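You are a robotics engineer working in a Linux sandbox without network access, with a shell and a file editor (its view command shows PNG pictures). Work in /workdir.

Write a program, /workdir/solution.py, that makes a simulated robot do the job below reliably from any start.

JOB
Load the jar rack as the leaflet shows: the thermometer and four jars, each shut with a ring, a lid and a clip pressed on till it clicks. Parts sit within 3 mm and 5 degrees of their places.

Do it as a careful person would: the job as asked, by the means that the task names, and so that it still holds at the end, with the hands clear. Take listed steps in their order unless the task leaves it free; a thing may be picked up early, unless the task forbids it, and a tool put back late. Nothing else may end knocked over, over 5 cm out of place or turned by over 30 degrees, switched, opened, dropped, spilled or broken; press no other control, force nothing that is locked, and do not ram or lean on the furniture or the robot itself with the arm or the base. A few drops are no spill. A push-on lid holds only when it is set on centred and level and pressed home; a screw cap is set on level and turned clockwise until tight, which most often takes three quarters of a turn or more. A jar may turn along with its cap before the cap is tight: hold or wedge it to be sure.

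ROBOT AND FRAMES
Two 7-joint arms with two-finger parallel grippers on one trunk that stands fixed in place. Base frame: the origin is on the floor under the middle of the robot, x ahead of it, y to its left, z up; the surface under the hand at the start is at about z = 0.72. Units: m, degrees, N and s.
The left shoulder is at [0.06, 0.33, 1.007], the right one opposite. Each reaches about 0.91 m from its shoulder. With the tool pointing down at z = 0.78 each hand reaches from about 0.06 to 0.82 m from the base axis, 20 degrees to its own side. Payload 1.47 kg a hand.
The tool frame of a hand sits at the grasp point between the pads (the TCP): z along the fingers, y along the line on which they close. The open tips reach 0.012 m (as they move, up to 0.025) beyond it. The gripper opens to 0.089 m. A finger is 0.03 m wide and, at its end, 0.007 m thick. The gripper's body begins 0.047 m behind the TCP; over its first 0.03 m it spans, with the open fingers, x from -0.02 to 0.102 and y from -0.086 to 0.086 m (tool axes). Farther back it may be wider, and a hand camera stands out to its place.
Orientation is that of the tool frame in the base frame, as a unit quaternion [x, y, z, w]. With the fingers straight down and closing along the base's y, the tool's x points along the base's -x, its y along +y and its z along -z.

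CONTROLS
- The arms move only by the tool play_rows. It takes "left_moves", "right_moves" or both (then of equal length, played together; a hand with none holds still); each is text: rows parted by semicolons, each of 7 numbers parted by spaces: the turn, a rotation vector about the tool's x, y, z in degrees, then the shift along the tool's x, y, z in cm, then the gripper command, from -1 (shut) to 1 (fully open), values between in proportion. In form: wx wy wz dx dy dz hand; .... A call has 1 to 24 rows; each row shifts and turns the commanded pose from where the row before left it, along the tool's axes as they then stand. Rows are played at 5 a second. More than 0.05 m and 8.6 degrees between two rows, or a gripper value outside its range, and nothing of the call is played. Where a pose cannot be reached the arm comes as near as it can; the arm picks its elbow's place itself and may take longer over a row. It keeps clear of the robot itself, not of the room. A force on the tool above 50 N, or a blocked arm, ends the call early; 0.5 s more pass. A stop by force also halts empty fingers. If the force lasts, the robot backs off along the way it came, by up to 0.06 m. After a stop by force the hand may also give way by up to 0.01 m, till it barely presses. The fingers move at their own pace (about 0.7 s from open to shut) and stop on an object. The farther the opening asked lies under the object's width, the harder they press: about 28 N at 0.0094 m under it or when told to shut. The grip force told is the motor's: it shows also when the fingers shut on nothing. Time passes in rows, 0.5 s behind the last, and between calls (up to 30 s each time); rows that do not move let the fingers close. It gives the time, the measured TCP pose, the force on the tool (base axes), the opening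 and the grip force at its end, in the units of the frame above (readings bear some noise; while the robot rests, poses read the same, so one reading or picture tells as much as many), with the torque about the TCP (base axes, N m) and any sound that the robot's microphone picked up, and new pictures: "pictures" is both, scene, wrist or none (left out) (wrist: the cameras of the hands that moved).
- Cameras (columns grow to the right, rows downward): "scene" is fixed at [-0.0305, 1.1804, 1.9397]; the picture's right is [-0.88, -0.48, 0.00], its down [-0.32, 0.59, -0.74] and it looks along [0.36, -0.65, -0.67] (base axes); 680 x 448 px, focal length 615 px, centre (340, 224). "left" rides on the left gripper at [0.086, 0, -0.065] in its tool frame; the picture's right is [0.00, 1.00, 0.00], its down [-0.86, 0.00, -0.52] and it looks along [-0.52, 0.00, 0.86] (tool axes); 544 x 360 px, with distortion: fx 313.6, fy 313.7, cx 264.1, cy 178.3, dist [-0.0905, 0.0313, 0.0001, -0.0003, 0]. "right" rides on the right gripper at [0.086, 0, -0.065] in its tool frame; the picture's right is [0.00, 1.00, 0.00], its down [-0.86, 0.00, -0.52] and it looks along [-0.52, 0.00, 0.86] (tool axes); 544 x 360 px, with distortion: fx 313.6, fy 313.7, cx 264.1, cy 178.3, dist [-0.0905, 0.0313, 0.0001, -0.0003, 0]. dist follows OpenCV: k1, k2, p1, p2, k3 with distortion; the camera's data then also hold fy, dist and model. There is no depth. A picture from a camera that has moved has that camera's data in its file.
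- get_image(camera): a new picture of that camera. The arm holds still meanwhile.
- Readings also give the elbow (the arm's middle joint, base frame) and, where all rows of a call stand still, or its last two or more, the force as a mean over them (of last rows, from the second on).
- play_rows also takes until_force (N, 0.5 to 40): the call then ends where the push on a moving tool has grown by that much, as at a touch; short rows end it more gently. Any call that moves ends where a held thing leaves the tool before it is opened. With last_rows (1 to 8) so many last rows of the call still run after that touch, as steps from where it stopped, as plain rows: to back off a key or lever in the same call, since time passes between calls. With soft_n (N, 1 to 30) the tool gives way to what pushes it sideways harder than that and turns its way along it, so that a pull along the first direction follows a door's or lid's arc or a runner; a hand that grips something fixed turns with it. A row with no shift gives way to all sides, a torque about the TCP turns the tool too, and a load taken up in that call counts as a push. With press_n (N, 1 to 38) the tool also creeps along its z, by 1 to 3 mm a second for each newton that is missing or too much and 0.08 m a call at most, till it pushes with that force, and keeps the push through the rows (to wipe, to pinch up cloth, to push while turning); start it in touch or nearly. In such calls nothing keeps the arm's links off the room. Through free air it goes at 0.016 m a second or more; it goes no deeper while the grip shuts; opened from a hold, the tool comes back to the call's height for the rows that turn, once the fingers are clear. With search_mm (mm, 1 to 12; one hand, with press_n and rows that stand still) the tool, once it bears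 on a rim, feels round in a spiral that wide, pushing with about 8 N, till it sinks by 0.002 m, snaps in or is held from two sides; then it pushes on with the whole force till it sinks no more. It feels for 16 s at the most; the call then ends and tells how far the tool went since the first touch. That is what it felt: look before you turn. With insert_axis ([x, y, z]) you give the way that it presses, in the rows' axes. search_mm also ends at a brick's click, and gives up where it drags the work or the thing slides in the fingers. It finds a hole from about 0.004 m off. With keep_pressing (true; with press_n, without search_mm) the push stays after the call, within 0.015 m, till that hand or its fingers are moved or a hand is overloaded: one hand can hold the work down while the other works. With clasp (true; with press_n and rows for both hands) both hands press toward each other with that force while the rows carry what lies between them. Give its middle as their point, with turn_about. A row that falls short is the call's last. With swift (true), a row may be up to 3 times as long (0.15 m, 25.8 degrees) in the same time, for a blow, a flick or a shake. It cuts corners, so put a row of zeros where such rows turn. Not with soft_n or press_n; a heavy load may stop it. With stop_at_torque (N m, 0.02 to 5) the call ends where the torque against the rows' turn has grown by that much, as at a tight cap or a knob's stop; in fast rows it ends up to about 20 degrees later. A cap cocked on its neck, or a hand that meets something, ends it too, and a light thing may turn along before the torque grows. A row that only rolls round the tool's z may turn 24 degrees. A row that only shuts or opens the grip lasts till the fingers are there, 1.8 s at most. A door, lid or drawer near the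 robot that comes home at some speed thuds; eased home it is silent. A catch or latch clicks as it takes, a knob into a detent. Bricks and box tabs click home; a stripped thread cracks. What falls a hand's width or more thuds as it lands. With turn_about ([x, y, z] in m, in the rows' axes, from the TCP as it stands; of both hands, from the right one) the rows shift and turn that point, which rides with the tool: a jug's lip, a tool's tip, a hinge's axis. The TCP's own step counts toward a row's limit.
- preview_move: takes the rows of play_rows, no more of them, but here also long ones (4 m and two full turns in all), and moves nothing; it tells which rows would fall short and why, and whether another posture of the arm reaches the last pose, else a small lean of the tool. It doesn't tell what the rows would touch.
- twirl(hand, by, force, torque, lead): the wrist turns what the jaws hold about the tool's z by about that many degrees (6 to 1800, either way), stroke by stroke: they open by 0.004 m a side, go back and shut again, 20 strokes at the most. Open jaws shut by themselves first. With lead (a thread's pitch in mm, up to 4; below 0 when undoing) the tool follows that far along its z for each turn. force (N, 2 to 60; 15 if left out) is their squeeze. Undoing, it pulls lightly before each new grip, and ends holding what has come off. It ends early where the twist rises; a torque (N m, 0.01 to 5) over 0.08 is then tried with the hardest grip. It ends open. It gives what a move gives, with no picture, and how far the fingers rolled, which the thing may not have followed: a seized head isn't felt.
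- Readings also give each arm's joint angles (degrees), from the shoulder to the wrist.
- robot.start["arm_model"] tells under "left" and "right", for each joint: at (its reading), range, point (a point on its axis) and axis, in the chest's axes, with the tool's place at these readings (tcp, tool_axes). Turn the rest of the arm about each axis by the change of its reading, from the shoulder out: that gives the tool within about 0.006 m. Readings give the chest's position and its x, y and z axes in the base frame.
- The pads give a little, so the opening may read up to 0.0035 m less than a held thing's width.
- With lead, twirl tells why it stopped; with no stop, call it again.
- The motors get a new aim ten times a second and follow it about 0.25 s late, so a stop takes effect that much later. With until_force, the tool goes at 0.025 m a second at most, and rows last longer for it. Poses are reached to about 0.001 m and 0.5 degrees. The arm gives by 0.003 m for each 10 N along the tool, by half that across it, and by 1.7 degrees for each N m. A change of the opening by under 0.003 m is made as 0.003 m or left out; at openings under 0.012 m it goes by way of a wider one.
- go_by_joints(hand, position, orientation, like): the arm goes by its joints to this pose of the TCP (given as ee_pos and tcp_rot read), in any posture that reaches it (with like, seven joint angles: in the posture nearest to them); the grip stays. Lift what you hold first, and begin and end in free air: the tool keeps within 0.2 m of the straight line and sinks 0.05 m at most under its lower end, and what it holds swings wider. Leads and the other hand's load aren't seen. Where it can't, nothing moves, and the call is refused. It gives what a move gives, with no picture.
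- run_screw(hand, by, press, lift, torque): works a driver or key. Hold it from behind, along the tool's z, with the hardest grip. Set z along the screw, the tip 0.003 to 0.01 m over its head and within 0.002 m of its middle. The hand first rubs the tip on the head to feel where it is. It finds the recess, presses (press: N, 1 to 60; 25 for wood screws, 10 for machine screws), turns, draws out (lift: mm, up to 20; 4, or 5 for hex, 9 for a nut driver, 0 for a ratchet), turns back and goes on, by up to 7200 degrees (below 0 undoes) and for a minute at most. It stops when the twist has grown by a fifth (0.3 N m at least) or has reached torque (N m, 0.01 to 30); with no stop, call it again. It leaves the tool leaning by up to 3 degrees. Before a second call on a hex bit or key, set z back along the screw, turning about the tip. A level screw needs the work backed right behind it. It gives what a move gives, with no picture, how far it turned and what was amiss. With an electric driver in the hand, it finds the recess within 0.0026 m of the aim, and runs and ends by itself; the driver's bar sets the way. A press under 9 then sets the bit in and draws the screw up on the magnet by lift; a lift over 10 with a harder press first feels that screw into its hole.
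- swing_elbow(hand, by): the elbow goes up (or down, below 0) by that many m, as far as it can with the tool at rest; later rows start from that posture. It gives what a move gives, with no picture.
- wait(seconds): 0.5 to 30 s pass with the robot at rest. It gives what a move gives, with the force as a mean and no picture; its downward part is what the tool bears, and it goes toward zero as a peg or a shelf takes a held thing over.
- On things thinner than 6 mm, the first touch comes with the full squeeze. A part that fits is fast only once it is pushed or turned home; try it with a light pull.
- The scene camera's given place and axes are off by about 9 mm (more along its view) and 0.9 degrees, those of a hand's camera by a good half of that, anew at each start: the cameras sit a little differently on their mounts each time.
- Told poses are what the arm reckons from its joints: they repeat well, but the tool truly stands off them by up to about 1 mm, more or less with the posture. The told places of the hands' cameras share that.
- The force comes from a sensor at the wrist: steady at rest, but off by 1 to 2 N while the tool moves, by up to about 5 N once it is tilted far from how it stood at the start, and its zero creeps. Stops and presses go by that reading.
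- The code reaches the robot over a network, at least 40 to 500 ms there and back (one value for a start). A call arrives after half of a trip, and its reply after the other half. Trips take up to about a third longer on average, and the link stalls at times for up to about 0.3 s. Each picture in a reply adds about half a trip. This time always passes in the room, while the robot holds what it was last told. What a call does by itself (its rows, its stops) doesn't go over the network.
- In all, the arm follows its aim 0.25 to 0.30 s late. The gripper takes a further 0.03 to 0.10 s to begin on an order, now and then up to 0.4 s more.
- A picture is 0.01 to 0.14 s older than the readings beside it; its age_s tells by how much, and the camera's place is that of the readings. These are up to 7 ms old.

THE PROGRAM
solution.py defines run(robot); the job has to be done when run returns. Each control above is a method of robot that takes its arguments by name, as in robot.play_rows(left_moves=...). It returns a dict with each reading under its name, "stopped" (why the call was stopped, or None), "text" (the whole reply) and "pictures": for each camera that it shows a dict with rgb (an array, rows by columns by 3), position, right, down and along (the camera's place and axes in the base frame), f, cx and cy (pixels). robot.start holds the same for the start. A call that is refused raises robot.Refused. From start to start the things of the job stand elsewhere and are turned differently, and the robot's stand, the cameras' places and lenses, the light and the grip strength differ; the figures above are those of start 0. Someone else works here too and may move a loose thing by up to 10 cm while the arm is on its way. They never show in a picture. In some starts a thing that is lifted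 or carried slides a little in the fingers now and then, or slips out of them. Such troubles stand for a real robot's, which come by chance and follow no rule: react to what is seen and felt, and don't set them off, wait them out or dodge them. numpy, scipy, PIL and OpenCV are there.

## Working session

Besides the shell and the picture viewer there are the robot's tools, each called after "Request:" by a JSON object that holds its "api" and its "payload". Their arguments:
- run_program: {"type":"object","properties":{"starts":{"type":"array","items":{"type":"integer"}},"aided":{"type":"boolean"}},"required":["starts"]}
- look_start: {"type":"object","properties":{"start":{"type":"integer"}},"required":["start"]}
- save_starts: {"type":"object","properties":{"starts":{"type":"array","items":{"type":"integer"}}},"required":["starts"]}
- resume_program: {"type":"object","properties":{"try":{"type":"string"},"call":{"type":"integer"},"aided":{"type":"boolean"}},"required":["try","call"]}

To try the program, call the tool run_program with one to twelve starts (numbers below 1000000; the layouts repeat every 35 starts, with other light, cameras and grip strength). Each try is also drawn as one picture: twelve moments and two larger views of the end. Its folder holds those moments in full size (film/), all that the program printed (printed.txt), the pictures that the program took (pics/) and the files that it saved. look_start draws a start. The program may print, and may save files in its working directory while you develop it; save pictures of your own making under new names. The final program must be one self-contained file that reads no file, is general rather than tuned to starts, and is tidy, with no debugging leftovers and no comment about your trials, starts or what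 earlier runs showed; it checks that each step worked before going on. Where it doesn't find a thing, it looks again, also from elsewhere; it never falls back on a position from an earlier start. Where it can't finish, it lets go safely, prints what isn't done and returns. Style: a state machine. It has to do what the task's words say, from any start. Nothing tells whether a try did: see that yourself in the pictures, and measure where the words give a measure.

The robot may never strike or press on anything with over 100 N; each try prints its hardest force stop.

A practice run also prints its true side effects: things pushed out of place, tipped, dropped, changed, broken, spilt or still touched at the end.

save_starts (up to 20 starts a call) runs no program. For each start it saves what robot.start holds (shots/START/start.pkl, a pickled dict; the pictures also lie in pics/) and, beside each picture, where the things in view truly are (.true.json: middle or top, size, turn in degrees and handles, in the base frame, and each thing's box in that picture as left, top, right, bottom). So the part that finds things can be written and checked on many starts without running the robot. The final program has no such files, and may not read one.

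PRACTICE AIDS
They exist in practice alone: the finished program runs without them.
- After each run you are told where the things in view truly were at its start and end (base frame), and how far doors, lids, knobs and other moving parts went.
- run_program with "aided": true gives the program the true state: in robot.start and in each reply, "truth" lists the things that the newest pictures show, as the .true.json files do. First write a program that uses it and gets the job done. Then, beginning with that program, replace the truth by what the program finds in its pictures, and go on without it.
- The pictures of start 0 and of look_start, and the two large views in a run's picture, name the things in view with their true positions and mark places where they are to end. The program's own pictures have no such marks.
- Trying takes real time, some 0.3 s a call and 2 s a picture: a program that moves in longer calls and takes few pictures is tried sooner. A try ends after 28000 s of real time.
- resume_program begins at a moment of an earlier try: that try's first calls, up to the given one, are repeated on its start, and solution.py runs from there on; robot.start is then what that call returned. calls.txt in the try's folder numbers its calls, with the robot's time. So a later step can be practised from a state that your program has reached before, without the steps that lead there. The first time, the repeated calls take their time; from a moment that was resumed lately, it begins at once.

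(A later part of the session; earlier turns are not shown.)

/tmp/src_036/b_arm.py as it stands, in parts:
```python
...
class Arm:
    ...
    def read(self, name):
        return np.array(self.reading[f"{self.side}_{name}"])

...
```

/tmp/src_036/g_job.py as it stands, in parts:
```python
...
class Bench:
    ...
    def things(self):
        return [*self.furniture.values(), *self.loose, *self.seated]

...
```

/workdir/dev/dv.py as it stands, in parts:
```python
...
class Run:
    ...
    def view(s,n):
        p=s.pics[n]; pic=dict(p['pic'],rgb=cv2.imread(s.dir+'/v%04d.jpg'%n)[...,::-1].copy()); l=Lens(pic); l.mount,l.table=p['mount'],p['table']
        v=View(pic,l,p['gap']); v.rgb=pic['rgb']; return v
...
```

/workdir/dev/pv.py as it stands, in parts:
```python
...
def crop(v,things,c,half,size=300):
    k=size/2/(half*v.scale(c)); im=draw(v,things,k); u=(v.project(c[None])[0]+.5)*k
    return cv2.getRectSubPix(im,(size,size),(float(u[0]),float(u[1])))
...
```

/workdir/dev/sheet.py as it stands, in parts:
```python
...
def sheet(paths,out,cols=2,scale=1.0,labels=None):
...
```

Request:
{"api": "run_program", "payload": {"starts": [120,121,122,124,125,126,128,129,131,132], "aided": true}}

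```text
start 120: the program ran to its end; ended at 934 s after 394 calls; force stops 0; side effects: none; picture: runs/036_start120/film.png
truly, at the start (base frame, m): jar rack middle [0.708, 0.062, 0.751], turned -94.0 degrees; cherry jar middle [0.67, 0.417, 0.769], turned -90.0 degrees; rubber sealing ring middle [0.585, 0.427, 0.74], turned -90.0 degrees; glass jar lid middle [0.602, -0.118, 0.737], turned -179.0 degrees; cherry jar middle [0.67, 0.332, 0.769], turned -90.0 degrees; rubber sealing ring middle [0.585, 0.364, 0.74], turned -90.0 degrees; glass jar lid middle [0.582, -0.207, 0.737], turned 179.0 degrees; cherry jar middle [0.755, 0.417, 0.769], turned -90.0 degrees; rubber sealing ring middle [0.585, 0.301, 0.74], turned -90.0 degrees; glass jar lid middle [0.717, -0.122, 0.737], turned -90.0 degrees; cherry jar middle [0.778, 0.317, 0.769], turned -104.0 degrees; rubber sealing ring middle [0.585, 0.238, 0.74], turned -90.0 degrees; glass jar lid middle [0.772, -0.194, 0.737], turned 14.0 degrees; preserving thermometer middle [0.74, 0.242, 0.798], turned -90.0 degrees; spring clip middle [0.61, -0.258, 0.75], turned -173.0 degrees; spring clip middle [0.536, -0.373, 0.726], turned -21.0 degrees
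truly, at the end (base frame, m): jar rack middle [0.708, 0.062, 0.751], turned -94.0 degrees; cherry jar middle [0.663, 0.024, 0.769], turned -128.0 degrees; glass jar lid middle [0.726, 0.063, 0.791], turned 87.0 degrees; cherry jar middle [0.755, 0.103, 0.769], turned -96.0 degrees; rubber sealing ring middle [0.669, 0.109, 0.8], turned -102.0 degrees; glass jar lid middle [0.749, 0.015, 0.81], turned -154.0 degrees; cherry jar middle [0.749, 0.015, 0.769], turned -109.0 degrees; glass jar lid middle [0.755, 0.103, 0.81], turned -63.0 degrees; cherry jar middle [0.669, 0.108, 0.769], turned -128.0 degrees; glass jar lid middle [0.663, 0.023, 0.81], turned 33.0 degrees; preserving thermometer middle [0.74, 0.242, 0.798], turned -90.0 degrees; spring clip middle [0.61, -0.258, 0.75], turned -173.0 degrees; spring clip middle [0.536, -0.373, 0.726], turned -21.0 degrees; spring clip middle [0.803, -0.294, 0.735], turned 93.0 degrees; spring clip middle [0.699, -0.261, 0.75], turned 0.0 degrees; red napkin middle [0.648, -0.472, 0.736], its own corners [[0.632, -0.408, 0.722], [0.59, -0.504, 0.74], [0.631, -0.611, 0.716], [0.744, -0.45, 0.721]], 32% lying open
Trouble: the jar is not where it was.
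Trouble: the lid slipped out of the fingers.
Not done: lid, clip, thermometer.

start 121: the program ran to its end; ended at 1282 s after 585 calls; force stops 0; side effects: none; picture: runs/036_start121/film.png
truly, at the start (base frame, m): jar rack middle [0.694, 0.092, 0.751], turned -91.0 degrees; cherry jar middle [0.672, 0.465, 0.769], turned -90.0 degrees; rubber sealing ring middle [0.587, 0.475, 0.74], turned -90.0 degrees; glass jar lid middle [0.627, -0.072, 0.737], turned -90.0 degrees; cherry jar middle [0.674, 0.319, 0.769], turned -138.0 degrees; rubber sealing ring middle [0.587, 0.412, 0.74], turned -90.0 degrees; glass jar lid middle [0.627, -0.157, 0.737], turned -90.0 degrees; cherry jar middle [0.757, 0.465, 0.769], turned -90.0 degrees; rubber sealing ring middle [0.587, 0.349, 0.74], turned -90.0 degrees; glass jar lid middle [0.732, -0.071, 0.737], turned -109.0 degrees; cherry jar middle [0.757, 0.38, 0.769], turned -90.0 degrees; rubber sealing ring middle [0.587, 0.286, 0.74], turned -90.0 degrees; glass jar lid middle [0.787, -0.171, 0.737], turned 38.0 degrees; preserving thermometer middle [0.742, 0.29, 0.798], turned -90.0 degrees; spring clip middle [0.53, -0.11, 0.735], turned -21.0 degrees; spring clip middle [0.648, -0.245, 0.753], turned -90.0 degrees
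truly, at the end (base frame, m): jar rack middle [0.694, 0.092, 0.751], turned -91.0 degrees; cherry jar middle [0.737, 0.048, 0.769], turned -122.0 degrees; glass jar lid middle [0.738, 0.049, 0.81], turned -74.0 degrees; cherry jar middle [0.737, 0.135, 0.769], turned -153.0 degrees; glass jar lid middle [0.739, 0.134, 0.81], turned -61.0 degrees; cherry jar middle [0.652, 0.135, 0.769], turned -10.0 degrees; glass jar lid middle [0.651, 0.049, 0.81], turned -100.0 degrees; cherry jar middle [0.651, 0.049, 0.769], turned -143.0 degrees; glass jar lid middle [0.653, 0.134, 0.81], turned 69.0 degrees; preserving thermometer middle [0.694, 0.091, 0.798], turned -121.0 degrees; spring clip middle [0.651, 0.049, 0.81], turned 89.0 degrees; spring clip middle [0.737, 0.135, 0.81], turned 88.0 degrees; spring clip middle [0.737, 0.048, 0.81], turned -91.0 degrees; spring clip middle [0.652, 0.135, 0.81], turned -91.0 degrees; red napkin middle [0.648, -0.422, 0.736], its own corners [[0.632, -0.358, 0.722], [0.589, -0.454, 0.74], [0.631, -0.561, 0.716], [0.744, -0.4, 0.721]], 32% lying open; yellow t-shirt middle [0.661, 0.655, 0.755], its own corners (two of the hem, then the upper outer ends) [[0.574, 0.634, 0.729], [0.655, 0.619, 0.722], [0.739, 0.584, 0.721], [0.62, 0.739, 0.727]], the middle of its top edge [0.746, 0.69, 0.731], 21% lying open
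Trouble: the jar slipped out of the fingers.
Trouble: the ring slipped out of the fingers.
Trouble: the clip slipped out of the fingers.
Trouble: the thermometer slipped out of the fingers.
The rack is loaded.

start 122: the program ran to its end; ended at 777 s after 210 calls; force stops 0; side effects: none; picture: runs/036_start122/film.png
truly, at the start (base frame, m): jar rack middle [0.661, 0.127, 0.751], turned -93.0 degrees; cherry jar middle [0.672, 0.465, 0.769], turned -90.0 degrees; rubber sealing ring middle [0.587, 0.475, 0.74], turned -90.0 degrees; glass jar lid middle [0.627, -0.072, 0.737], turned -90.0 degrees; cherry jar middle [0.72, 0.374, 0.769], turned 82.0 degrees; rubber sealing ring middle [0.587, 0.412, 0.74], turned -90.0 degrees; glass jar lid middle [0.545, -0.182, 0.737], turned 104.0 degrees; cherry jar middle [0.757, 0.465, 0.769], turned -90.0 degrees; rubber sealing ring middle [0.587, 0.349, 0.74], turned -90.0 degrees; glass jar lid middle [0.717, -0.072, 0.737], turned -90.0 degrees; cherry jar middle [0.869, 0.402, 0.745], turned 113.0 degrees; rubber sealing ring middle [0.587, 0.286, 0.74], turned -90.0 degrees; glass jar lid middle [0.803, -0.296, 0.733], turned -11.0 degrees; preserving thermometer middle [0.742, 0.29, 0.798], turned -90.0 degrees; spring clip middle [0.6, -0.245, 0.753], turned -90.0 degrees; spring clip middle [0.647, -0.144, 0.735], turned 76.0 degrees
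truly, at the end (base frame, m): jar rack middle [0.661, 0.127, 0.751], turned -93.0 degrees; cherry jar middle [0.703, 0.082, 0.769], turned -118.0 degrees; rubber sealing ring middle [0.587, 0.475, 0.74], turned -90.0 degrees; glass jar lid middle [0.627, -0.072, 0.737], turned -90.0 degrees; cherry jar middle [0.82, 0.105, 0.746], turned -177.0 degrees; rubber sealing ring middle [0.587, 0.412, 0.74], turned -90.0 degrees; glass jar lid middle [0.545, -0.182, 0.737], turned 104.0 degrees; cherry jar middle [0.621, 0.171, 0.769], turned -110.0 degrees; rubber sealing ring middle [0.587, 0.349, 0.74], turned -90.0 degrees; glass jar lid middle [0.717, -0.072, 0.737], turned -90.0 degrees; cherry jar middle [0.616, 0.085, 0.769], turned -97.0 degrees; rubber sealing ring middle [0.587, 0.286, 0.74], turned -90.0 degrees; preserving thermometer middle [0.742, 0.29, 0.798], turned -90.0 degrees; spring clip middle [0.6, -0.245, 0.753], turned -90.0 degrees; spring clip middle [0.647, -0.144, 0.735], turned 76.0 degrees; spring clip middle [0.696, -0.245, 0.753], turned -90.0 degrees
Trouble: the jar slipped out of the fingers.
Trouble: the jar is not where it was.
Trouble: the jar slipped out of the fingers.
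Not done: jar, ring, lid, clip, thermometer.

start 124: the program ran to its end; ended at 783 s after 385 calls; force stops 0; side effects: none; picture: runs/036_start124/film.png
truly, at the start (base frame, m): jar rack middle [0.697, 0.056, 0.751], turned 89.0 degrees; cherry jar middle [0.678, 0.442, 0.769], turned 83.0 degrees; rubber sealing ring middle [0.594, 0.421, 0.74], turned -90.0 degrees; glass jar lid middle [0.627, -0.122, 0.737], turned -90.0 degrees; cherry jar middle [0.685, 0.255, 0.769], turned 179.0 degrees; rubber sealing ring middle [0.594, 0.358, 0.74], turned -90.0 degrees; glass jar lid middle [0.627, -0.207, 0.737], turned -90.0 degrees; cherry jar middle [0.793, 0.417, 0.769], turned -24.0 degrees; rubber sealing ring middle [0.594, 0.295, 0.74], turned -90.0 degrees; glass jar lid middle [0.782, -0.12, 0.737], turned -75.0 degrees; cherry jar middle [0.785, 0.296, 0.769], turned -67.0 degrees; rubber sealing ring middle [0.594, 0.232, 0.74], turned -90.0 degrees; glass jar lid middle [0.702, -0.205, 0.737], turned 25.0 degrees; preserving thermometer middle [0.749, 0.236, 0.798], turned -90.0 degrees; spring clip middle [0.543, -0.184, 0.737], turned -102.0 degrees; spring clip middle [0.634, -0.352, 0.733], turned 8.0 degrees
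truly, at the end (base frame, m): jar rack middle [0.697, 0.056, 0.751], turned 89.0 degrees; cherry jar middle [0.74, 0.012, 0.769], turned 42.0 degrees; rubber sealing ring middle [0.655, 0.102, 0.8], turned -32.0 degrees; glass jar lid middle [0.74, 0.013, 0.81], turned -89.0 degrees; cherry jar middle [0.742, 0.099, 0.769], turned 162.0 degrees; rubber sealing ring middle [0.742, 0.099, 0.8], turned -1.0 degrees; glass jar lid middle [0.704, 0.036, 0.756], turned -134.0 degrees; cherry jar middle [0.652, 0.015, 0.769], turned -67.0 degrees; rubber sealing ring middle [0.652, 0.016, 0.8], turned 137.0 degrees; glass jar lid middle [0.742, 0.1, 0.81], turned -91.0 degrees; cherry jar middle [0.655, 0.101, 0.769], turned -38.0 degrees; rubber sealing ring middle [0.74, 0.012, 0.8], turned 118.0 degrees; glass jar lid middle [0.651, 0.015, 0.81], turned 42.0 degrees; preserving thermometer middle [0.749, 0.236, 0.798], turned -90.0 degrees; spring clip middle [0.543, -0.184, 0.737], turned -102.0 degrees; spring clip middle [0.634, -0.352, 0.733], turned 8.0 degrees
Trouble: the ring slipped out of the fingers.
Trouble: the lid slipped out of the fingers.
Not done: lid, clip, thermometer.

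start 125: the program ran to its end; ended at 972 s after 417 calls; force stops 0; side effects: none; picture: runs/036_start125/film.png
truly, at the start (base frame, m): jar rack middle [0.546, 0.051, 0.751], turned 172.0 degrees; cherry jar middle [0.622, 0.415, 0.769], turned -90.0 degrees; rubber sealing ring middle [0.537, 0.425, 0.74], turned -90.0 degrees; glass jar lid middle [0.577, -0.122, 0.737], turned -90.0 degrees; cherry jar middle [0.611, 0.278, 0.769], turned 158.0 degrees; rubber sealing ring middle [0.537, 0.362, 0.74], turned -90.0 degrees; glass jar lid middle [0.479, -0.258, 0.734], turned 154.0 degrees; cherry jar middle [0.714, 0.443, 0.769], turned 143.0 degrees; rubber sealing ring middle [0.537, 0.299, 0.74], turned -90.0 degrees; glass jar lid middle [0.667, -0.122, 0.737], turned -90.0 degrees; cherry jar middle [0.701, 0.298, 0.769], turned 165.0 degrees; rubber sealing ring middle [0.537, 0.236, 0.74], turned -90.0 degrees; glass jar lid middle [0.482, -0.346, 0.733], turned 155.0 degrees; preserving thermometer middle [0.692, 0.24, 0.798], turned -90.0 degrees; spring clip middle [0.55, -0.295, 0.753], turned -90.0 degrees; spring clip middle [0.653, -0.238, 0.735], turned -86.0 degrees
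truly, at the end (base frame, m): jar rack middle [0.546, 0.051, 0.751], turned 172.0 degrees; cherry jar middle [0.579, -0.012, 0.771], turned 24.0 degrees; rubber sealing ring middle [0.537, 0.425, 0.74], turned -90.0 degrees; glass jar lid middle [0.577, -0.122, 0.737], turned -90.0 degrees; cherry jar middle [0.607, 0.281, 0.769], turned -171.0 degrees; rubber sealing ring middle [0.537, 0.362, 0.74], turned -90.0 degrees; glass jar lid middle [0.479, -0.258, 0.734], turned 154.0 degrees; cherry jar middle [0.509, 0.1, 0.769], turned -137.0 degrees; rubber sealing ring middle [0.537, 0.299, 0.74], turned -90.0 degrees; glass jar lid middle [0.667, -0.122, 0.737], turned -90.0 degrees; cherry jar middle [0.594, 0.089, 0.769], turned 8.0 degrees; rubber sealing ring middle [0.537, 0.236, 0.74], turned -90.0 degrees; glass jar lid middle [0.482, -0.346, 0.733], turned 155.0 degrees; preserving thermometer middle [0.692, 0.24, 0.798], turned -90.0 degrees; spring clip middle [0.55, -0.295, 0.753], turned -90.0 degrees; spring clip middle [0.653, -0.238, 0.735], turned -86.0 degrees
Trouble: the jar slipped out of the fingers.
Trouble: the jar did not go home.
Trouble: the jar did not go home.
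Trouble: the jar did not go home.
Trouble: the jar did not go home.
Trouble: the jar did not go home.
Trouble: the jar did not go home.
Trouble: the jar did not go home.
Not done: jar, ring, lid, clip, thermometer.

start 126: the program ran to its end; ended at 1312 s after 533 calls; force stops 0; side effects: none; picture: runs/036_start126/film.png
truly, at the start (base frame, m): jar rack middle [0.622, 0.048, 0.751], turned -96.0 degrees; cherry jar middle [0.636, 0.382, 0.769], turned 3.0 degrees; rubber sealing ring middle [0.535, 0.419, 0.74], turned -90.0 degrees; glass jar lid middle [0.577, -0.122, 0.737], turned -90.0 degrees; cherry jar middle [0.633, 0.249, 0.769], turned 84.0 degrees; rubber sealing ring middle [0.535, 0.356, 0.74], turned -90.0 degrees; glass jar lid middle [0.476, -0.26, 0.734], turned 133.0 degrees; cherry jar middle [0.72, 0.411, 0.769], turned -74.0 degrees; rubber sealing ring middle [0.535, 0.293, 0.74], turned -90.0 degrees; glass jar lid middle [0.667, -0.122, 0.737], turned -90.0 degrees; cherry jar middle [0.705, 0.325, 0.769], turned -90.0 degrees; rubber sealing ring middle [0.536, 0.23, 0.74], turned -90.0 degrees; glass jar lid middle [0.667, -0.207, 0.737], turned -90.0 degrees; preserving thermometer middle [0.691, 0.235, 0.798], turned -90.0 degrees; spring clip middle [0.55, -0.295, 0.753], turned -90.0 degrees; spring clip middle [0.723, -0.212, 0.735], turned -118.0 degrees
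truly, at the end (base frame, m): jar rack middle [0.622, 0.048, 0.751], turned -96.0 degrees; cherry jar middle [0.67, 0.086, 0.769], turned 115.0 degrees; rubber sealing ring middle [0.659, 0.002, 0.8], turned -38.0 degrees; glass jar lid middle [0.584, 0.097, 0.81], turned 24.0 degrees; cherry jar middle [0.574, 0.01, 0.769], turned -18.0 degrees; rubber sealing ring middle [0.573, 0.01, 0.8], turned -122.0 degrees; glass jar lid middle [0.659, 0.002, 0.81], turned 25.0 degrees; cherry jar middle [0.66, 0.002, 0.769], turned -114.0 degrees; rubber sealing ring middle [0.669, 0.086, 0.8], turned -93.0 degrees; glass jar lid middle [0.669, 0.086, 0.81], turned -73.0 degrees; cherry jar middle [0.584, 0.096, 0.769], turned -52.0 degrees; rubber sealing ring middle [0.584, 0.097, 0.8], turned -89.0 degrees; glass jar lid middle [0.573, 0.01, 0.81], turned -63.0 degrees; preserving thermometer middle [0.621, 0.048, 0.798], turned -24.0 degrees; spring clip middle [0.584, 0.096, 0.81], turned -97.0 degrees; spring clip middle [0.67, 0.086, 0.81], turned 83.0 degrees
Trouble: the jar slipped out of the fingers.
Trouble: the clip slipped out of the fingers.
Trouble: the thermometer slipped out of the fingers.
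The rack is loaded.

start 128: the program ran to its end; ended at 1416 s after 643 calls; force stops 0; side effects: none; picture: runs/036_start128/film.png
truly, at the start (base frame, m): jar rack middle [0.72, 0.1, 0.751], turned -88.0 degrees; cherry jar middle [0.684, 0.46, 0.769], turned 10.0 degrees; rubber sealing ring middle [0.599, 0.482, 0.74], turned -93.0 degrees; glass jar lid middle [0.627, -0.072, 0.737], turned -90.0 degrees; cherry jar middle [0.755, 0.347, 0.769], turned 54.0 degrees; rubber sealing ring middle [0.596, 0.419, 0.74], turned -93.0 degrees; glass jar lid middle [0.627, -0.157, 0.737], turned -90.0 degrees; cherry jar middle [0.803, 0.486, 0.769], turned 145.0 degrees; rubber sealing ring middle [0.593, 0.356, 0.74], turned -93.0 degrees; glass jar lid middle [0.717, -0.072, 0.737], turned -90.0 degrees; cherry jar middle [0.67, 0.307, 0.769], turned 1.0 degrees; rubber sealing ring middle [0.589, 0.293, 0.74], turned -93.0 degrees; glass jar lid middle [0.813, -0.311, 0.733], turned -71.0 degrees; preserving thermometer middle [0.744, 0.289, 0.798], turned -93.0 degrees; spring clip middle [0.501, -0.208, 0.726], turned 27.0 degrees; spring clip middle [0.804, -0.152, 0.733], turned 125.0 degrees
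truly, at the end (base frame, m): jar rack middle [0.72, 0.1, 0.751], turned -88.0 degrees; cherry jar middle [0.765, 0.059, 0.769], turned -36.0 degrees; rubber sealing ring middle [0.765, 0.06, 0.8], turned -27.0 degrees; glass jar lid middle [0.766, 0.059, 0.81], turned -108.0 degrees; cherry jar middle [0.678, 0.055, 0.769], turned 41.0 degrees; glass jar lid middle [0.762, 0.144, 0.81], turned -57.0 degrees; cherry jar middle [0.762, 0.144, 0.769], turned 113.0 degrees; rubber sealing ring middle [0.675, 0.143, 0.8], turned -18.0 degrees; glass jar lid middle [0.678, 0.055, 0.81], turned -76.0 degrees; cherry jar middle [0.675, 0.142, 0.769], turned 96.0 degrees; rubber sealing ring middle [0.761, 0.143, 0.8], turned 51.0 degrees; glass jar lid middle [0.674, 0.142, 0.81], turned -17.0 degrees; preserving thermometer middle [0.721, 0.1, 0.798], turned 176.0 degrees; spring clip middle [0.765, 0.059, 0.81], turned 93.0 degrees; spring clip middle [0.678, 0.055, 0.81], turned 91.0 degrees; spring clip middle [0.762, 0.144, 0.81], turned 92.0 degrees
Trouble: the jar slipped out of the fingers.
Trouble: the ring slipped out of the fingers.
Trouble: the clip slipped out of the fingers.
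Trouble: the clip slipped out of the fingers.
Trouble: the clip slipped out of the fingers.
Trouble: the thermometer slipped out of the fingers.
The rack is loaded.

start 129: the program ran to its end; ended at 1047 s after 460 calls; force stops 0; side effects: none; picture: runs/036_start129/film.png
truly, at the start (base frame, m): jar rack middle [0.697, -0.064, 0.751], turned 94.0 degrees; cherry jar middle [0.671, -0.418, 0.769], turned 90.0 degrees; rubber sealing ring middle [0.756, -0.428, 0.74], turned 90.0 degrees; glass jar lid middle [0.723, 0.122, 0.737], turned 90.0 degrees; cherry jar middle [0.661, -0.315, 0.769], turned 18.0 degrees; rubber sealing ring middle [0.756, -0.365, 0.74], turned 90.0 degrees; glass jar lid middle [0.723, 0.207, 0.737], turned 90.0 degrees; cherry jar middle [0.578, -0.447, 0.769], turned 159.0 degrees; rubber sealing ring middle [0.756, -0.302, 0.74], turned 90.0 degrees; glass jar lid middle [0.584, 0.114, 0.737], turned 55.0 degrees; cherry jar middle [0.545, -0.354, 0.769], turned -46.0 degrees; rubber sealing ring middle [0.756, -0.239, 0.74], turned 90.0 degrees; glass jar lid middle [0.542, 0.201, 0.736], turned 7.0 degrees; preserving thermometer middle [0.601, -0.243, 0.798], turned 90.0 degrees; spring clip middle [0.789, 0.248, 0.735], turned -144.0 degrees; spring clip middle [0.765, 0.359, 0.732], turned -82.0 degrees
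truly, at the end (base frame, m): jar rack middle [0.697, -0.064, 0.751], turned 94.0 degrees; cherry jar middle [0.736, -0.018, 0.769], turned 115.0 degrees; rubber sealing ring middle [0.651, -0.025, 0.8], turned 54.0 degrees; glass jar lid middle [0.743, -0.105, 0.81], turned 152.0 degrees; cherry jar middle [0.743, -0.105, 0.769], turned 36.0 degrees; rubber sealing ring middle [0.659, -0.111, 0.8], turned 159.0 degrees; glass jar lid middle [0.754, -0.069, 0.756], turned -20.0 degrees; cherry jar middle [0.658, -0.111, 0.769], turned -40.0 degrees; rubber sealing ring middle [0.743, -0.106, 0.8], turned 142.0 degrees; glass jar lid middle [0.735, -0.017, 0.81], turned 23.0 degrees; cherry jar middle [0.651, -0.026, 0.769], turned -160.0 degrees; rubber sealing ring middle [0.736, -0.017, 0.8], turned 172.0 degrees; glass jar lid middle [0.658, -0.109, 0.81], turned 117.0 degrees; preserving thermometer middle [0.601, -0.243, 0.798], turned 90.0 degrees; spring clip middle [0.789, 0.248, 0.735], turned -144.0 degrees; spring clip middle [0.765, 0.359, 0.732], turned -82.0 degrees
Trouble: the jar slipped out of the fingers.
Trouble: the fingers did not close on the jar.
Trouble: the lid slipped out of the fingers.
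Not done: lid, clip, thermometer.

start 131: the program ran to its end; ended at 1418 s after 613 calls; force stops 0; side effects: none; picture: runs/036_start131/film.png
truly, at the start (base frame, m): jar rack middle [0.635, 0.062, 0.751], turned -83.0 degrees; cherry jar middle [0.622, 0.415, 0.769], turned -90.0 degrees; rubber sealing ring middle [0.537, 0.425, 0.74], turned -90.0 degrees; glass jar lid middle [0.577, -0.122, 0.737], turned -90.0 degrees; cherry jar middle [0.641, 0.301, 0.769], turned 104.0 degrees; rubber sealing ring middle [0.537, 0.362, 0.74], turned -90.0 degrees; glass jar lid middle [0.485, -0.175, 0.735], turned 167.0 degrees; cherry jar middle [0.727, 0.431, 0.769], turned -177.0 degrees; rubber sealing ring middle [0.537, 0.299, 0.74], turned -90.0 degrees; glass jar lid middle [0.667, -0.122, 0.737], turned -90.0 degrees; cherry jar middle [0.727, 0.341, 0.769], turned -169.0 degrees; rubber sealing ring middle [0.537, 0.236, 0.74], turned -90.0 degrees; glass jar lid middle [0.731, -0.202, 0.737], turned -178.0 degrees; preserving thermometer middle [0.692, 0.24, 0.798], turned -90.0 degrees; spring clip middle [0.467, -0.263, 0.726], turned 92.0 degrees; spring clip middle [0.751, -0.289, 0.737], turned 90.0 degrees
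truly, at the end (base frame, m): jar rack middle [0.635, 0.062, 0.751], turned -83.0 degrees; cherry jar middle [0.585, 0.099, 0.769], turned 54.0 degrees; rubber sealing ring middle [0.586, 0.098, 0.8], turned -84.0 degrees; glass jar lid middle [0.683, 0.024, 0.81], turned -72.0 degrees; cherry jar middle [0.684, 0.024, 0.769], turned 87.0 degrees; rubber sealing ring middle [0.599, 0.014, 0.8], turned -57.0 degrees; glass jar lid middle [0.671, 0.109, 0.81], turned -35.0 degrees; cherry jar middle [0.599, 0.014, 0.769], turned -151.0 degrees; glass jar lid middle [0.585, 0.098, 0.81], turned 63.0 degrees; cherry jar middle [0.671, 0.109, 0.769], turned 39.0 degrees; rubber sealing ring middle [0.672, 0.11, 0.8], turned -50.0 degrees; glass jar lid middle [0.598, 0.014, 0.81], turned -106.0 degrees; preserving thermometer middle [0.692, 0.24, 0.798], turned -90.0 degrees; spring clip middle [0.671, 0.109, 0.81], turned 97.0 degrees; spring clip middle [0.357, 0.203, 0.726], turned -120.0 degrees; spring clip middle [0.585, 0.099, 0.81], turned 97.0 degrees
Trouble: the jar slipped out of the fingers.
Trouble: the ring slipped out of the fingers.
Trouble: the lid slipped out of the fingers.
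Trouble: the clip slipped out of the fingers.
Trouble: a move was out of reach.
Trouble: a move was out of reach.
Trouble: a move was out of reach.
Trouble: a move was out of reach.
Not done: clip, thermometer.

start 132: the program ran to its end; ended at 1088 s after 501 calls; force stops 0; side effects: none; picture: runs/036_start132/film.png
truly, at the start (base frame, m): jar rack middle [0.587, 0.061, 0.751], turned -171.0 degrees; cherry jar middle [0.681, 0.417, 0.769], turned -94.0 degrees; rubber sealing ring middle [0.597, 0.433, 0.74], turned -94.0 degrees; glass jar lid middle [0.627, -0.122, 0.737], turned -90.0 degrees; cherry jar middle [0.662, 0.267, 0.769], turned -84.0 degrees; rubber sealing ring middle [0.593, 0.37, 0.74], turned -94.0 degrees; glass jar lid middle [0.606, -0.232, 0.737], turned 120.0 degrees; cherry jar middle [0.794, 0.38, 0.769], turned -6.0 degrees; rubber sealing ring middle [0.589, 0.307, 0.74], turned -94.0 degrees; glass jar lid middle [0.717, -0.122, 0.737], turned -90.0 degrees; cherry jar middle [0.788, 0.31, 0.769], turned 173.0 degrees; rubber sealing ring middle [0.584, 0.244, 0.74], turned -94.0 degrees; glass jar lid middle [0.56, -0.352, 0.735], turned 165.0 degrees; preserving thermometer middle [0.739, 0.238, 0.798], turned -94.0 degrees; spring clip middle [0.457, -0.238, 0.726], turned 147.0 degrees; spring clip middle [0.806, -0.219, 0.734], turned 88.0 degrees
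truly, at the end (base frame, m): jar rack middle [0.586, 0.06, 0.751], turned -170.0 degrees; cherry jar middle [0.552, 0.01, 0.769], turned 126.0 degrees; rubber sealing ring middle [0.551, 0.009, 0.8], turned 146.0 degrees; glass jar lid middle [0.537, 0.096, 0.81], turned 148.0 degrees; cherry jar middle [0.622, 0.11, 0.769], turned 151.0 degrees; rubber sealing ring middle [0.537, 0.095, 0.8], turned 155.0 degrees; glass jar lid middle [0.552, 0.009, 0.81], turned -131.0 degrees; cherry jar middle [0.637, 0.026, 0.769], turned -25.0 degrees; rubber sealing ring middle [0.638, 0.026, 0.8], turned 145.0 degrees; glass jar lid middle [0.623, 0.111, 0.81], turned -73.0 degrees; cherry jar middle [0.537, 0.096, 0.769], turned -57.0 degrees; rubber sealing ring middle [0.622, 0.11, 0.8], turned 156.0 degrees; glass jar lid middle [0.637, 0.025, 0.81], turned 64.0 degrees; preserving thermometer middle [0.586, 0.06, 0.798], turned 114.0 degrees; spring clip middle [0.637, 0.026, 0.81], turned 98.0 degrees; spring clip middle [0.552, 0.01, 0.81], turned 100.0 degrees
Trouble: the lid slipped out of the fingers.
Trouble: the clip slipped out of the fingers.
Trouble: the thermometer slipped out of the fingers.
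The rack is loaded.
```

```bash
cd /workdir
cp -r src /tmp/src_036; grep -c EXC runs/036_*/log.txt | tr '\n' ' '; for s in 125 122; do echo "== $s"; n=$(grep -n "DROP" runs/036_start$s/log.txt | head -1 | cut -d: -f1); sed -n "$n,\$p" runs/036_start$s/log.txt | grep -E "DROP|TROUBLE|find_parts|refit|MOVE|^SURVEY|^COMB|^SEARCH|left " | grep -v "look\|find_parts \(ring\|lid\|clip\|therm\)" | cut -c1-150 | head -36; done
```

```text
runs/036_start120/log.txt:0 runs/036_start121/log.txt:0 runs/036_start122/log.txt:0 runs/036_start124/log.txt:0 runs/036_start125/log.txt:0 runs/036_start126/log.txt:0 runs/036_start128/log.txt:0 runs/036_start129/log.txt:0 runs/036_start131/log.txt:0 runs/036_start132/log.txt:0 == 125
  DROP jar [ 5.  54.7  0. ]
SEARCH #85 t=233 cpu=59
     find_parts jar 0.25 (573.8 -6.2 768.9) t84.8 ERR [-0.2 -2.2 -4.1] t90 y-18.0
     find_parts jar 0.53 (574.0 -4.1 771.4) t89.8 ERR [ 0.  -0.1 -1.6] t90 y-18.0
     refit jar 0.53 (574.0 -4.1 771.6) t89.9 ERR [ 0.  -0.1 -1.4] t90 y-18.0
  MOVE jar 0.61 (610.8 278.4 769.0) t0.0 ERR [-0.2  0.4 -0. ] t0 y158.0 left hold 0 0>0 seat 0 [583.    3.2 769. ] t0 held [-0.   0.  45.5]
    left -0.4 
  #105 play_rows  [583.2   2.6 882.7] F [ 0.  -0.2 -2.4] gap 53.6/44.50 24.70N stopped in row 2 (left hand): the force on the tool changed 
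    left 66.8 touch
  #114 play_rows  [583.8   2.  882.4] F [ 0.1 -0.3 -2.7] gap 53.6/44.50 24.70N stopped in row 2 (left hand): the force on the tool changed 
    left 66.7 touch
  TROUBLE the jar did not go home
  #124 play_rows  [610.5 277.8 815.4] F [ 0.  -0.3 -2.3] gap 53.6/44.50 24.40N stopped in row 13 (left hand): the force on the tool changed
    left -1.4 touch
SEARCH #127 t=333 cpu=80
     find_parts jar 0.59 (610.9 277.6 769.0) t0.0 ERR [-0.1  0.6 -0. ] t0 y-96.0
     find_parts jar 0.72 (610.7 277.0 769.0) t0.0 ERR [-0.3  0.  -0. ] t0 y-96.0
     refit jar 0.72 (610.7 277.0 769.0) t0.0 ERR [-0.3  0.  -0. ] t0 y-96.0
  MOVE jar 0.72 (610.7 277.0 769.0) t0.0 ERR [-0.3  0.  -0. ] t0 y-96.0 left hold 0 0>0 seat 0 [583.6   3.4 769. ] t0 held [-0.   0.  45.5]
    left -0.4 
  #148 play_rows  [583.2   2.1 883. ] F [ 0.1 -0.3 -2.4] gap 53.6/44.50 23.50N stopped in row 2 (left hand): the force on the tool changed 
    left 67.0 touch
  #157 play_rows  [583.6   0.4 882.7] F [-0.2  0.  -2.4] gap 53.6/44.50 23.10N stopped in row 2 (left hand): the force on the tool changed 
    left 67.1 touch
  TROUBLE the jar did not go home
  #167 play_rows  [609.9 278.4 816.1] F [-0.2 -0.1 -2.5] gap 53.6/44.50 23.20N stopped in row 13 (left hand): the force on the tool changed
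    left -0.6 touch
SEARCH #170 t=423 cpu=90
     find_parts jar 0.67 (609.5 278.7 769.0) t0.0 ERR [ 0.5  0.7 -0. ] t0 y84.0
     find_parts jar 0.72 (609.2 278.7 769.0) t0.0 ERR [ 0.2  0.7 -0. ] t0 y84.0
     refit jar 0.73 (609.2 278.7 769.0) t0.0 ERR [ 0.2  0.7 -0. ] t0 y84.0
  MOVE jar 0.73 (609.2 278.7 769.0) t0.0 ERR [ 0.2  0.7 -0. ] t0 y84.0 left hold 0 10>10 seat 0 [582.8   1.6 769. ] t0 held [-4.8  0.  45. ]
    left -1.1 
  #189 play_rows  [581.3  -1.1 881.8] F [ 0.   0.1 -2.2] gap 54.0/44.50 23.10N stopped in row 2 (left hand): the force on the tool changed 
    left 66.0 touch
  #198 play_rows  [580.9  -0.3 881.8] F [-0.3 -0.1 -2.4] gap 54.0/44.50 23.50N stopped in row 2 (left hand): the force on the tool changed 
== 122
  DROP jar [ 3.3 59.   0. ]
SEARCH #76 t=212 cpu=79
     find_parts jar 0.56 (822.2 106.2 745.8) t87.3 ERR [ 2.2  1.2 -0.2] t87 y-177.0
     find_parts jar 0.50 (822.2 106.5 745.8) t87.3 ERR [ 2.2  1.5 -0.2] t87 y-177.0
     refit jar 0.50 (822.2 106.5 745.8) t87.3 ERR [ 2.2  1.5 -0.2] t87 y-177.0
  MOVE jar 0.72 (674.0 465.9 769.0) t0.0 ERR [2.  0.9 0. ] t0 y-90.0 left hold 0 10>10 seat 0 [704.4  82.8 769. ] t0 held [-4.8  0.  45. ]
    left -0.0 
  #95 play_rows  [700.7  84.8 815.6] F [ 0.2  0.5 -1. ] gap 53.6/44.50 22.70N stopped in row 13 (left hand): the force on the tool changed
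    left 0.6 touch
  MOVE jar 0.70 (759.0 466.2 769.0) t0.0 ERR [2.  1.2 0. ] t0 y-90.0 left hold 0 10>10 seat 3 [622.1 173.  769. ] t0 held [-4.8  0.  45. ]
  TROUBLE the jar is not where it was
SEARCH #102 t=285 cpu=104
     find_parts jar 0.72 (677.0 464.0 769.0) t0.0 ERR [1. 2. 0.] t0 y-92.0
     find_parts jar 0.80 (676.9 463.6 769.0) t0.0 ERR [0.9 1.6 0. ] t0 y-92.0
     refit jar 0.79 (676.9 463.6 769.0) t0.0 ERR [0.9 1.6 0. ] t0 y-92.0
  MOVE jar 0.79 (676.9 463.6 769.0) t0.0 ERR [0.9 1.6 0. ] t0 y-92.0 left hold 0 0>0 seat 3 [622.1 173.  769. ] t0 held [-0.   0.  45.5]
    left 0.0 
  #121 play_rows  [622.6 173.1 815.6] F [ 0.   0.  -1.6] gap 53.2/44.50 22.70N stopped in row 12 (left hand): the force on the tool changed
    left 1.3 touch
  MOVE jar 0.53 (870.2 403.4 745.9) t87.3 ERR [1.2 1.4 0.9] t87 y113.0 left hold 1 33>33 seat None [ 434.  -103.5  745.8] t87 held [ 1.7  0.  17.9]
    left -1.0 
  #133 play_rows  [858.3 403.  831. ] F [0.2 0.  0.3] gap 36.7/38.50 0.00N stopped in row 7 (left hand): the held thing left the tool;  stopped in row
  TROUBLE the jar slipped out of the fingers
SEARCH #136 t=383 cpu=138
     find_parts jar 0.45 (880.7 394.3 745.8) t87.3 ERR [ 1.7  2.3 -0.2] t87 y-97.0
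     find_parts jar 0.49 (880.7 394.2 745.8) t87.3 ERR [ 1.7  2.2 -0.2] t87 y-97.0
     refit jar 0.49 (880.7 394.2 745.8) t87.3 ERR [ 1.7  2.2 -0.2] t87 y-97.0
  MOVE jar 0.49 (880.7 394.2 745.8) t87.3 ERR [ 1.7  2.2 -0.2] t87 y-97.0 left hold 1 33>33 seat None [ 434.  -103.5  745.8] t87 held [-2.3  0.   9.9]
    left -0.1 
  #157 play_rows  [ 436.  -102.2  755.2] F [ 0.2  0.1 -1.5] gap 47.6/38.50 22.80N stopped in row 14 (left hand): the force on the tool changed
    left -3.4 touch
  MOVE jar 0.47 (434.8 -107.3 745.8) t87.3 ERR [ 1.8 -0.3 -0.2] t87 y101.0 left hold 1 -27>60 seat 1 [618.3  86.9 769. ] t0 held [ 1.7  0.  17.9]
    left -0.0 
  #175 play_rows  [611.6  67.  777.8] F [ 0.1 -0.2  0.5] gap 47.3/38.50 27.80N stopped in row 13 (left hand): the force on the tool changed
    left 0.3 touch
     refit lid 0.56 (719.3 -71.4 737.0) t0.0 ERR [2.3 0.6 0. ] t0 y-90.0
```

```bash
cd /workdir; s=131; n=$(grep -n "DROP clip" runs/036_start$s/log.txt | head -1 | cut -d: -f1); sed -n "$n,\$p" runs/036_start$s/log.txt | grep -E "DROP|TROUBLE|refit|MOVE|^SURVEY|^COMB|^SEARCH|reach|look|go_by" | sed -E 's/ +/ /g; s/approached as far as the arm can//' | cut -c1-190 | tail -42
```

```text
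sed: -e expression #1, char 1: unknown command: ','
```

```bash
cd /workdir; s=131; grep -n "PLAN\|DROP" runs/036_start*/log.txt | sed -E 's/runs.036_start//; s/.log.txt//; s/ +/ /g'; n=$(grep -n "clip slipped" runs/036_start$s/log.txt | head -1 | cut -d: -f1); sed -n "$((n-3)),\$p" runs/036_start$s/log.txt | grep -E "DROP|TROUBLE|refit|MOVE|^SURVEY|^COMB|^SEARCH|reach|look|go_by" | sed -E 's/ +/ /g; s/approached as far as the arm can//; s/ERR [^]]*\] t\S+ y\S+//' | cut -c1-190 | tail -36
```

```text
120:65: PLAN {'lid': 3, 'clip': 2, 'thermometer': 1}
120:288: DROP lid [ -8. -11.6 -0. ]
121:48: PLAN {'jar': 4, 'ring': 2, 'clip': 2, 'thermometer': 1}
121:49: DROP jar [ 3.5 69.8 0. ]
121:244: DROP ring [-18.1 66.3 -0. ]
121:566: DROP clip [-58.3 -0.8 -0. ]
121:672: DROP thermometer [12.5 51.3 0. ]
122:65: PLAN {'jar': 4, 'lid': 4, 'clip': 1, 'thermometer': 1}
122:66: DROP jar [ 3.3 59. 0. ]
124:58: PLAN {'ring': 1, 'lid': 3, 'thermometer': 1}
124:228: DROP ring [-3.9 20.4 -0. ]
124:307: DROP lid [-23.4 -62.5 -0. ]
125:47: PLAN {'jar': 2, 'lid': 3, 'clip': 1, 'thermometer': 1}
125:95: DROP jar [ 5. 54.7 0. ]
126:57: PLAN {'jar': 1, 'clip': 2, 'thermometer': 1}
126:127: DROP jar [12.4 51.2 0. ]
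126:641: DROP thermometer [ 8.1 22.3 -0. ]
128:48: PLAN {'clip': 1, 'thermometer': 1}
128:691: DROP clip [-55.3 11.6 -0. ]
128:778: DROP thermometer [ 1.5 11.9 -0. ]
129:59: PLAN {'jar': 2, 'lid': 3, 'clip': 2, 'thermometer': 1}
129:106: DROP jar [-15.1 -32.6 0. ]
129:392: DROP lid [-1.4 22.3 -0. ]
131:48: PLAN {'jar': 1, 'lid': 1, 'thermometer': 1}
131:118: DROP jar [20.5 66.3 -0. ]
131:486: DROP lid [ 23.2 -38.3 -0. ]
132:51: PLAN {'lid': 4, 'clip': 1, 'thermometer': 1}
132:254: DROP lid [ 31.5 -56.8 -0. ]
132:528: DROP clip [-15.7 -31.6 -0. ]
132:587: DROP thermometer [6.8 7.9 0. ]
COMB #555 t=1269 cpu=329
SEARCH #555 t=1269 cpu=329
 #557 look left [24 48 24 73 3 42 17]
 #559 look left [ 40 39 20 87 -38 34 -19]
SEARCH #559 t=1277 cpu=333
 #563 look right [-17 36 12 84 4 52 26]
 #565 look right [ -6 35 17 84 -23 53 -18]
 #567 look right [ -3 44 15 78 -25 51 -15]
 #569 look right [-10 42 12 82 1 46 35]
 refit clip 0.73 (749.5 -289.0 736.4) t122.7 y90.1 
 MOVE clip 0.73 (749.5 -289.0 736.4) t122.7 y90.1  right hold 1 7>40 seat None [356. 202.5 726. ] t90 held [-9.7 -0. 20.7]
 #571 look right [ -5 49 13 71 -12 54 9]
 #579 look right [ 26 47 30 86 21 61 -113]
 #586 look right [ 25 48 31 85 20 62 -113]
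 MOVE clip 0.62 (356.3 202.9 726.0) t90.0 y-120.5  right hold 1 60>-30 seat 1 [597.1 14.1 811. ] t0 held [-13.5 0. 16.2]
 #588 play_rows [360.3 213.1 815.7] F [ 0.3 -0.2 -0.7] gap 88.8/88.90 0.10N right hand out of reach, : row 1 (row 1: the arm would mee
 #589 play_rows [360.1 213.4 815.8] F [ 0.6 -0.4 -0.6] gap 88.8/88.90 0.10N right hand out of reach, : row 1 (row 1: the arm would mee
 #591 go_by_joints [ 324. 126.8 1074.3] F [ 0.4 0.1 -0.6] gap 88.8/0.00 0.10N 
 #592 play_rows [349.2 194.4 826. ] F [ 0.3 -0.5 -0.6] gap 88.8/88.90 0.10N right hand out of reach, : row 10 (row 10: the arm would m
 TROUBLE a move was out of reach
 MOVE clip 0.62 (356.3 202.9 726.0) t90.0 y-120.5  right hold 1 60>-30 seat 1 [597.1 14.1 811. ] t0 held [-13.5 0. 16.2]
 #594 play_rows [349.9 195.8 824.7] F [ 0.2 -0.4 -0.7] gap 88.8/88.90 0.00N right hand out of reach, : row 3 (row 3: the arm would mee
 #597 go_by_joints [ 323.6 126.9 1074.8] F [ 0.2 0.1 -0.4] gap 88.8/0.00 0.10N 
 #598 play_rows [349.3 194.4 825.8] F [ 0.2 -0.4 -0.7] gap 88.8/88.90 0.10N right hand out of reach, : row 10 (row 10: the arm would m
 TROUBLE a move was out of reach
 MOVE clip 0.62 (356.3 202.9 726.0) t90.0 y-120.5  right hold 1 60>-30 seat 1 [597.1 14.1 811. ] t0 held [-13.5 0. 16.2]
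 #600 play_rows [349.8 195.5 826.1] F [ 0.3 0. -0.5] gap 88.8/88.90 0.00N right hand out of reach, : row 3 (row 3: the arm would mee
 #603 go_by_joints [ 324.1 127.3 1075.3] F [-0.1 0.3 -0.3] gap 88.8/0.00 0.10N 
 #604 play_rows [349. 194.5 825.6] F [ 0.5 -0.3 -0.2] gap 88.8/88.90 0.10N right hand out of reach, : row 10 (row 10: the arm would m
 TROUBLE a move was out of reach
 MOVE clip 0.62 (356.3 202.9 726.0) t90.0 y-120.5  right hold 1 60>-30 seat 1 [597.1 14.1 811. ] t0 held [-13.5 0. 16.2]
 #606 play_rows [350.3 195.5 826.3] F [ 0.3 -0.3 -0.7] gap 88.8/88.90 0.00N right hand out of reach, : row 3 (row 3: the arm would mee
 #609 go_by_joints [ 324.2 127.6 1075.4] F [-0.4 0.1 -0.3] gap 88.8/0.00 0.10N 
 #610 play_rows [349.2 194.9 825.6] F [ 0.1 -0.3 -0.2] gap 88.8/88.90 0.10N right hand out of reach, : row 10 (row 10: the arm would m
 TROUBLE a move was out of reach
SURVEY #611 t=1411 cpu=360
```

```bash
cd /workdir; for s in 120 124 129; do echo "== $s"; n=$(grep -n "DROP lid" runs/036_start$s/log.txt | head -1 | cut -d: -f1); sed -n "$n,$((n+14))p" runs/036_start$s/log.txt | sed -E 's/ +/ /g' | cut -c1-130; done; dev/r <<'E'
import re
ims=[]
for s in (120,124,129):
    r=Run('036_start%d'%s); L=open(r.dir+'/log.txt').read().split('DROP lid')[1]; ns=[int(x) for x in re.findall(r'#(\d+) look',L)][:3]
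    for n in ns: v=r.view(n); ims.append(crop(v,[],r.things(n)[0].place+.05*Z,.1,330))
sheet(ims,'/workdir/out/a.png',3)
E
```

```text
== 120
 DROP lid [ -8. -11.6 -0. ]
 #227 look left [22 46 -4 65 4 53 -3]
RECOVER #227 t=498 cpu=84
CHOOSE #230 t=503 cpu=84
INSPECT #230 t=503 cpu=84
SEARCH #230 t=503 cpu=84
 #232 look left [ 29 32 -4 97 -14 26 -34]
 #234 look left [ 26 31 -13 100 24 24 37]
 find_parts lid 0.53 (726.8 64.0 789.8) t141.6 ERR [ 0.8 1. -1.2] t141 y88.0
CHOOSE #234 t=511 cpu=92
INSPECT #234 t=511 cpu=92
 #236 look left [ 29 42 -14 74 17 53 47]
 #238 look left [ 42 39 -15 83 -18 43 2]
 find_parts lid 0.61 (726.8 63.5 789.8) t141.6 ERR [ 0.8 0.5 -1.2] t141 y88.0
 refit lid 0.58 (726.8 63.5 789.8) t141.6 ERR [ 0.8 0.5 -1.2] t141 y88.0
== 124
 DROP lid [-23.4 -62.5 -0. ]
 #275 look left [30 38 -7 82 0 36 9]
RECOVER #275 t=536 cpu=105
CHOOSE #278 t=540 cpu=105
INSPECT #278 t=540 cpu=105
SEARCH #278 t=540 cpu=105
 #280 look left [ 27 44 -14 69 17 55 47]
 #282 look left [ 44 46 -13 70 -19 51 7]
CHOOSE #282 t=546 cpu=113
INSPECT #282 t=546 cpu=113
SEARCH #282 t=546 cpu=113
 #285 look right [ -9 36 19 81 2 64 -17]
 #287 look right [-14 13 32 120 -9 35 -74]
CHOOSE #287 t=566 cpu=114
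 MOVE lid 0.42 (782.1 -118.8 737.0) t0.0 ERR [ 0.1 1.2 -0. ] t0 y-75.0 right hold 0 32>32 seat 2 [741.9 98.6 809.7] t0 held [-10.6
== 129
 DROP lid [-1.4 22.3 -0. ]
 #323 look left [ 13 54 32 63 -43 39 27]
RECOVER #323 t=724 cpu=157
CHOOSE #326 t=729 cpu=157
INSPECT #326 t=729 cpu=157
SEARCH #326 t=729 cpu=157
 #328 look left [ 0 55 39 69 -24 40 44]
 #330 look left [ 20 55 35 64 -55 52 -5]
CHOOSE #330 t=736 cpu=166
INSPECT #330 t=736 cpu=166
SEARCH #330 t=736 cpu=166
 #332 look left [ -1 49 32 66 -39 67 -2]
 #334 look left [-19 40 31 81 -16 52 50]
CHOOSE #334 t=752 cpu=168
 MOVE lid 0.43 (722.8 121.7 737.0) t0.0 ERR [-0.2 -0.3 -0. ] t0 y90.0 left hold 0 32>32 seat 0 [ 741.9 -104.8 809.7] t0 held [-10.
```

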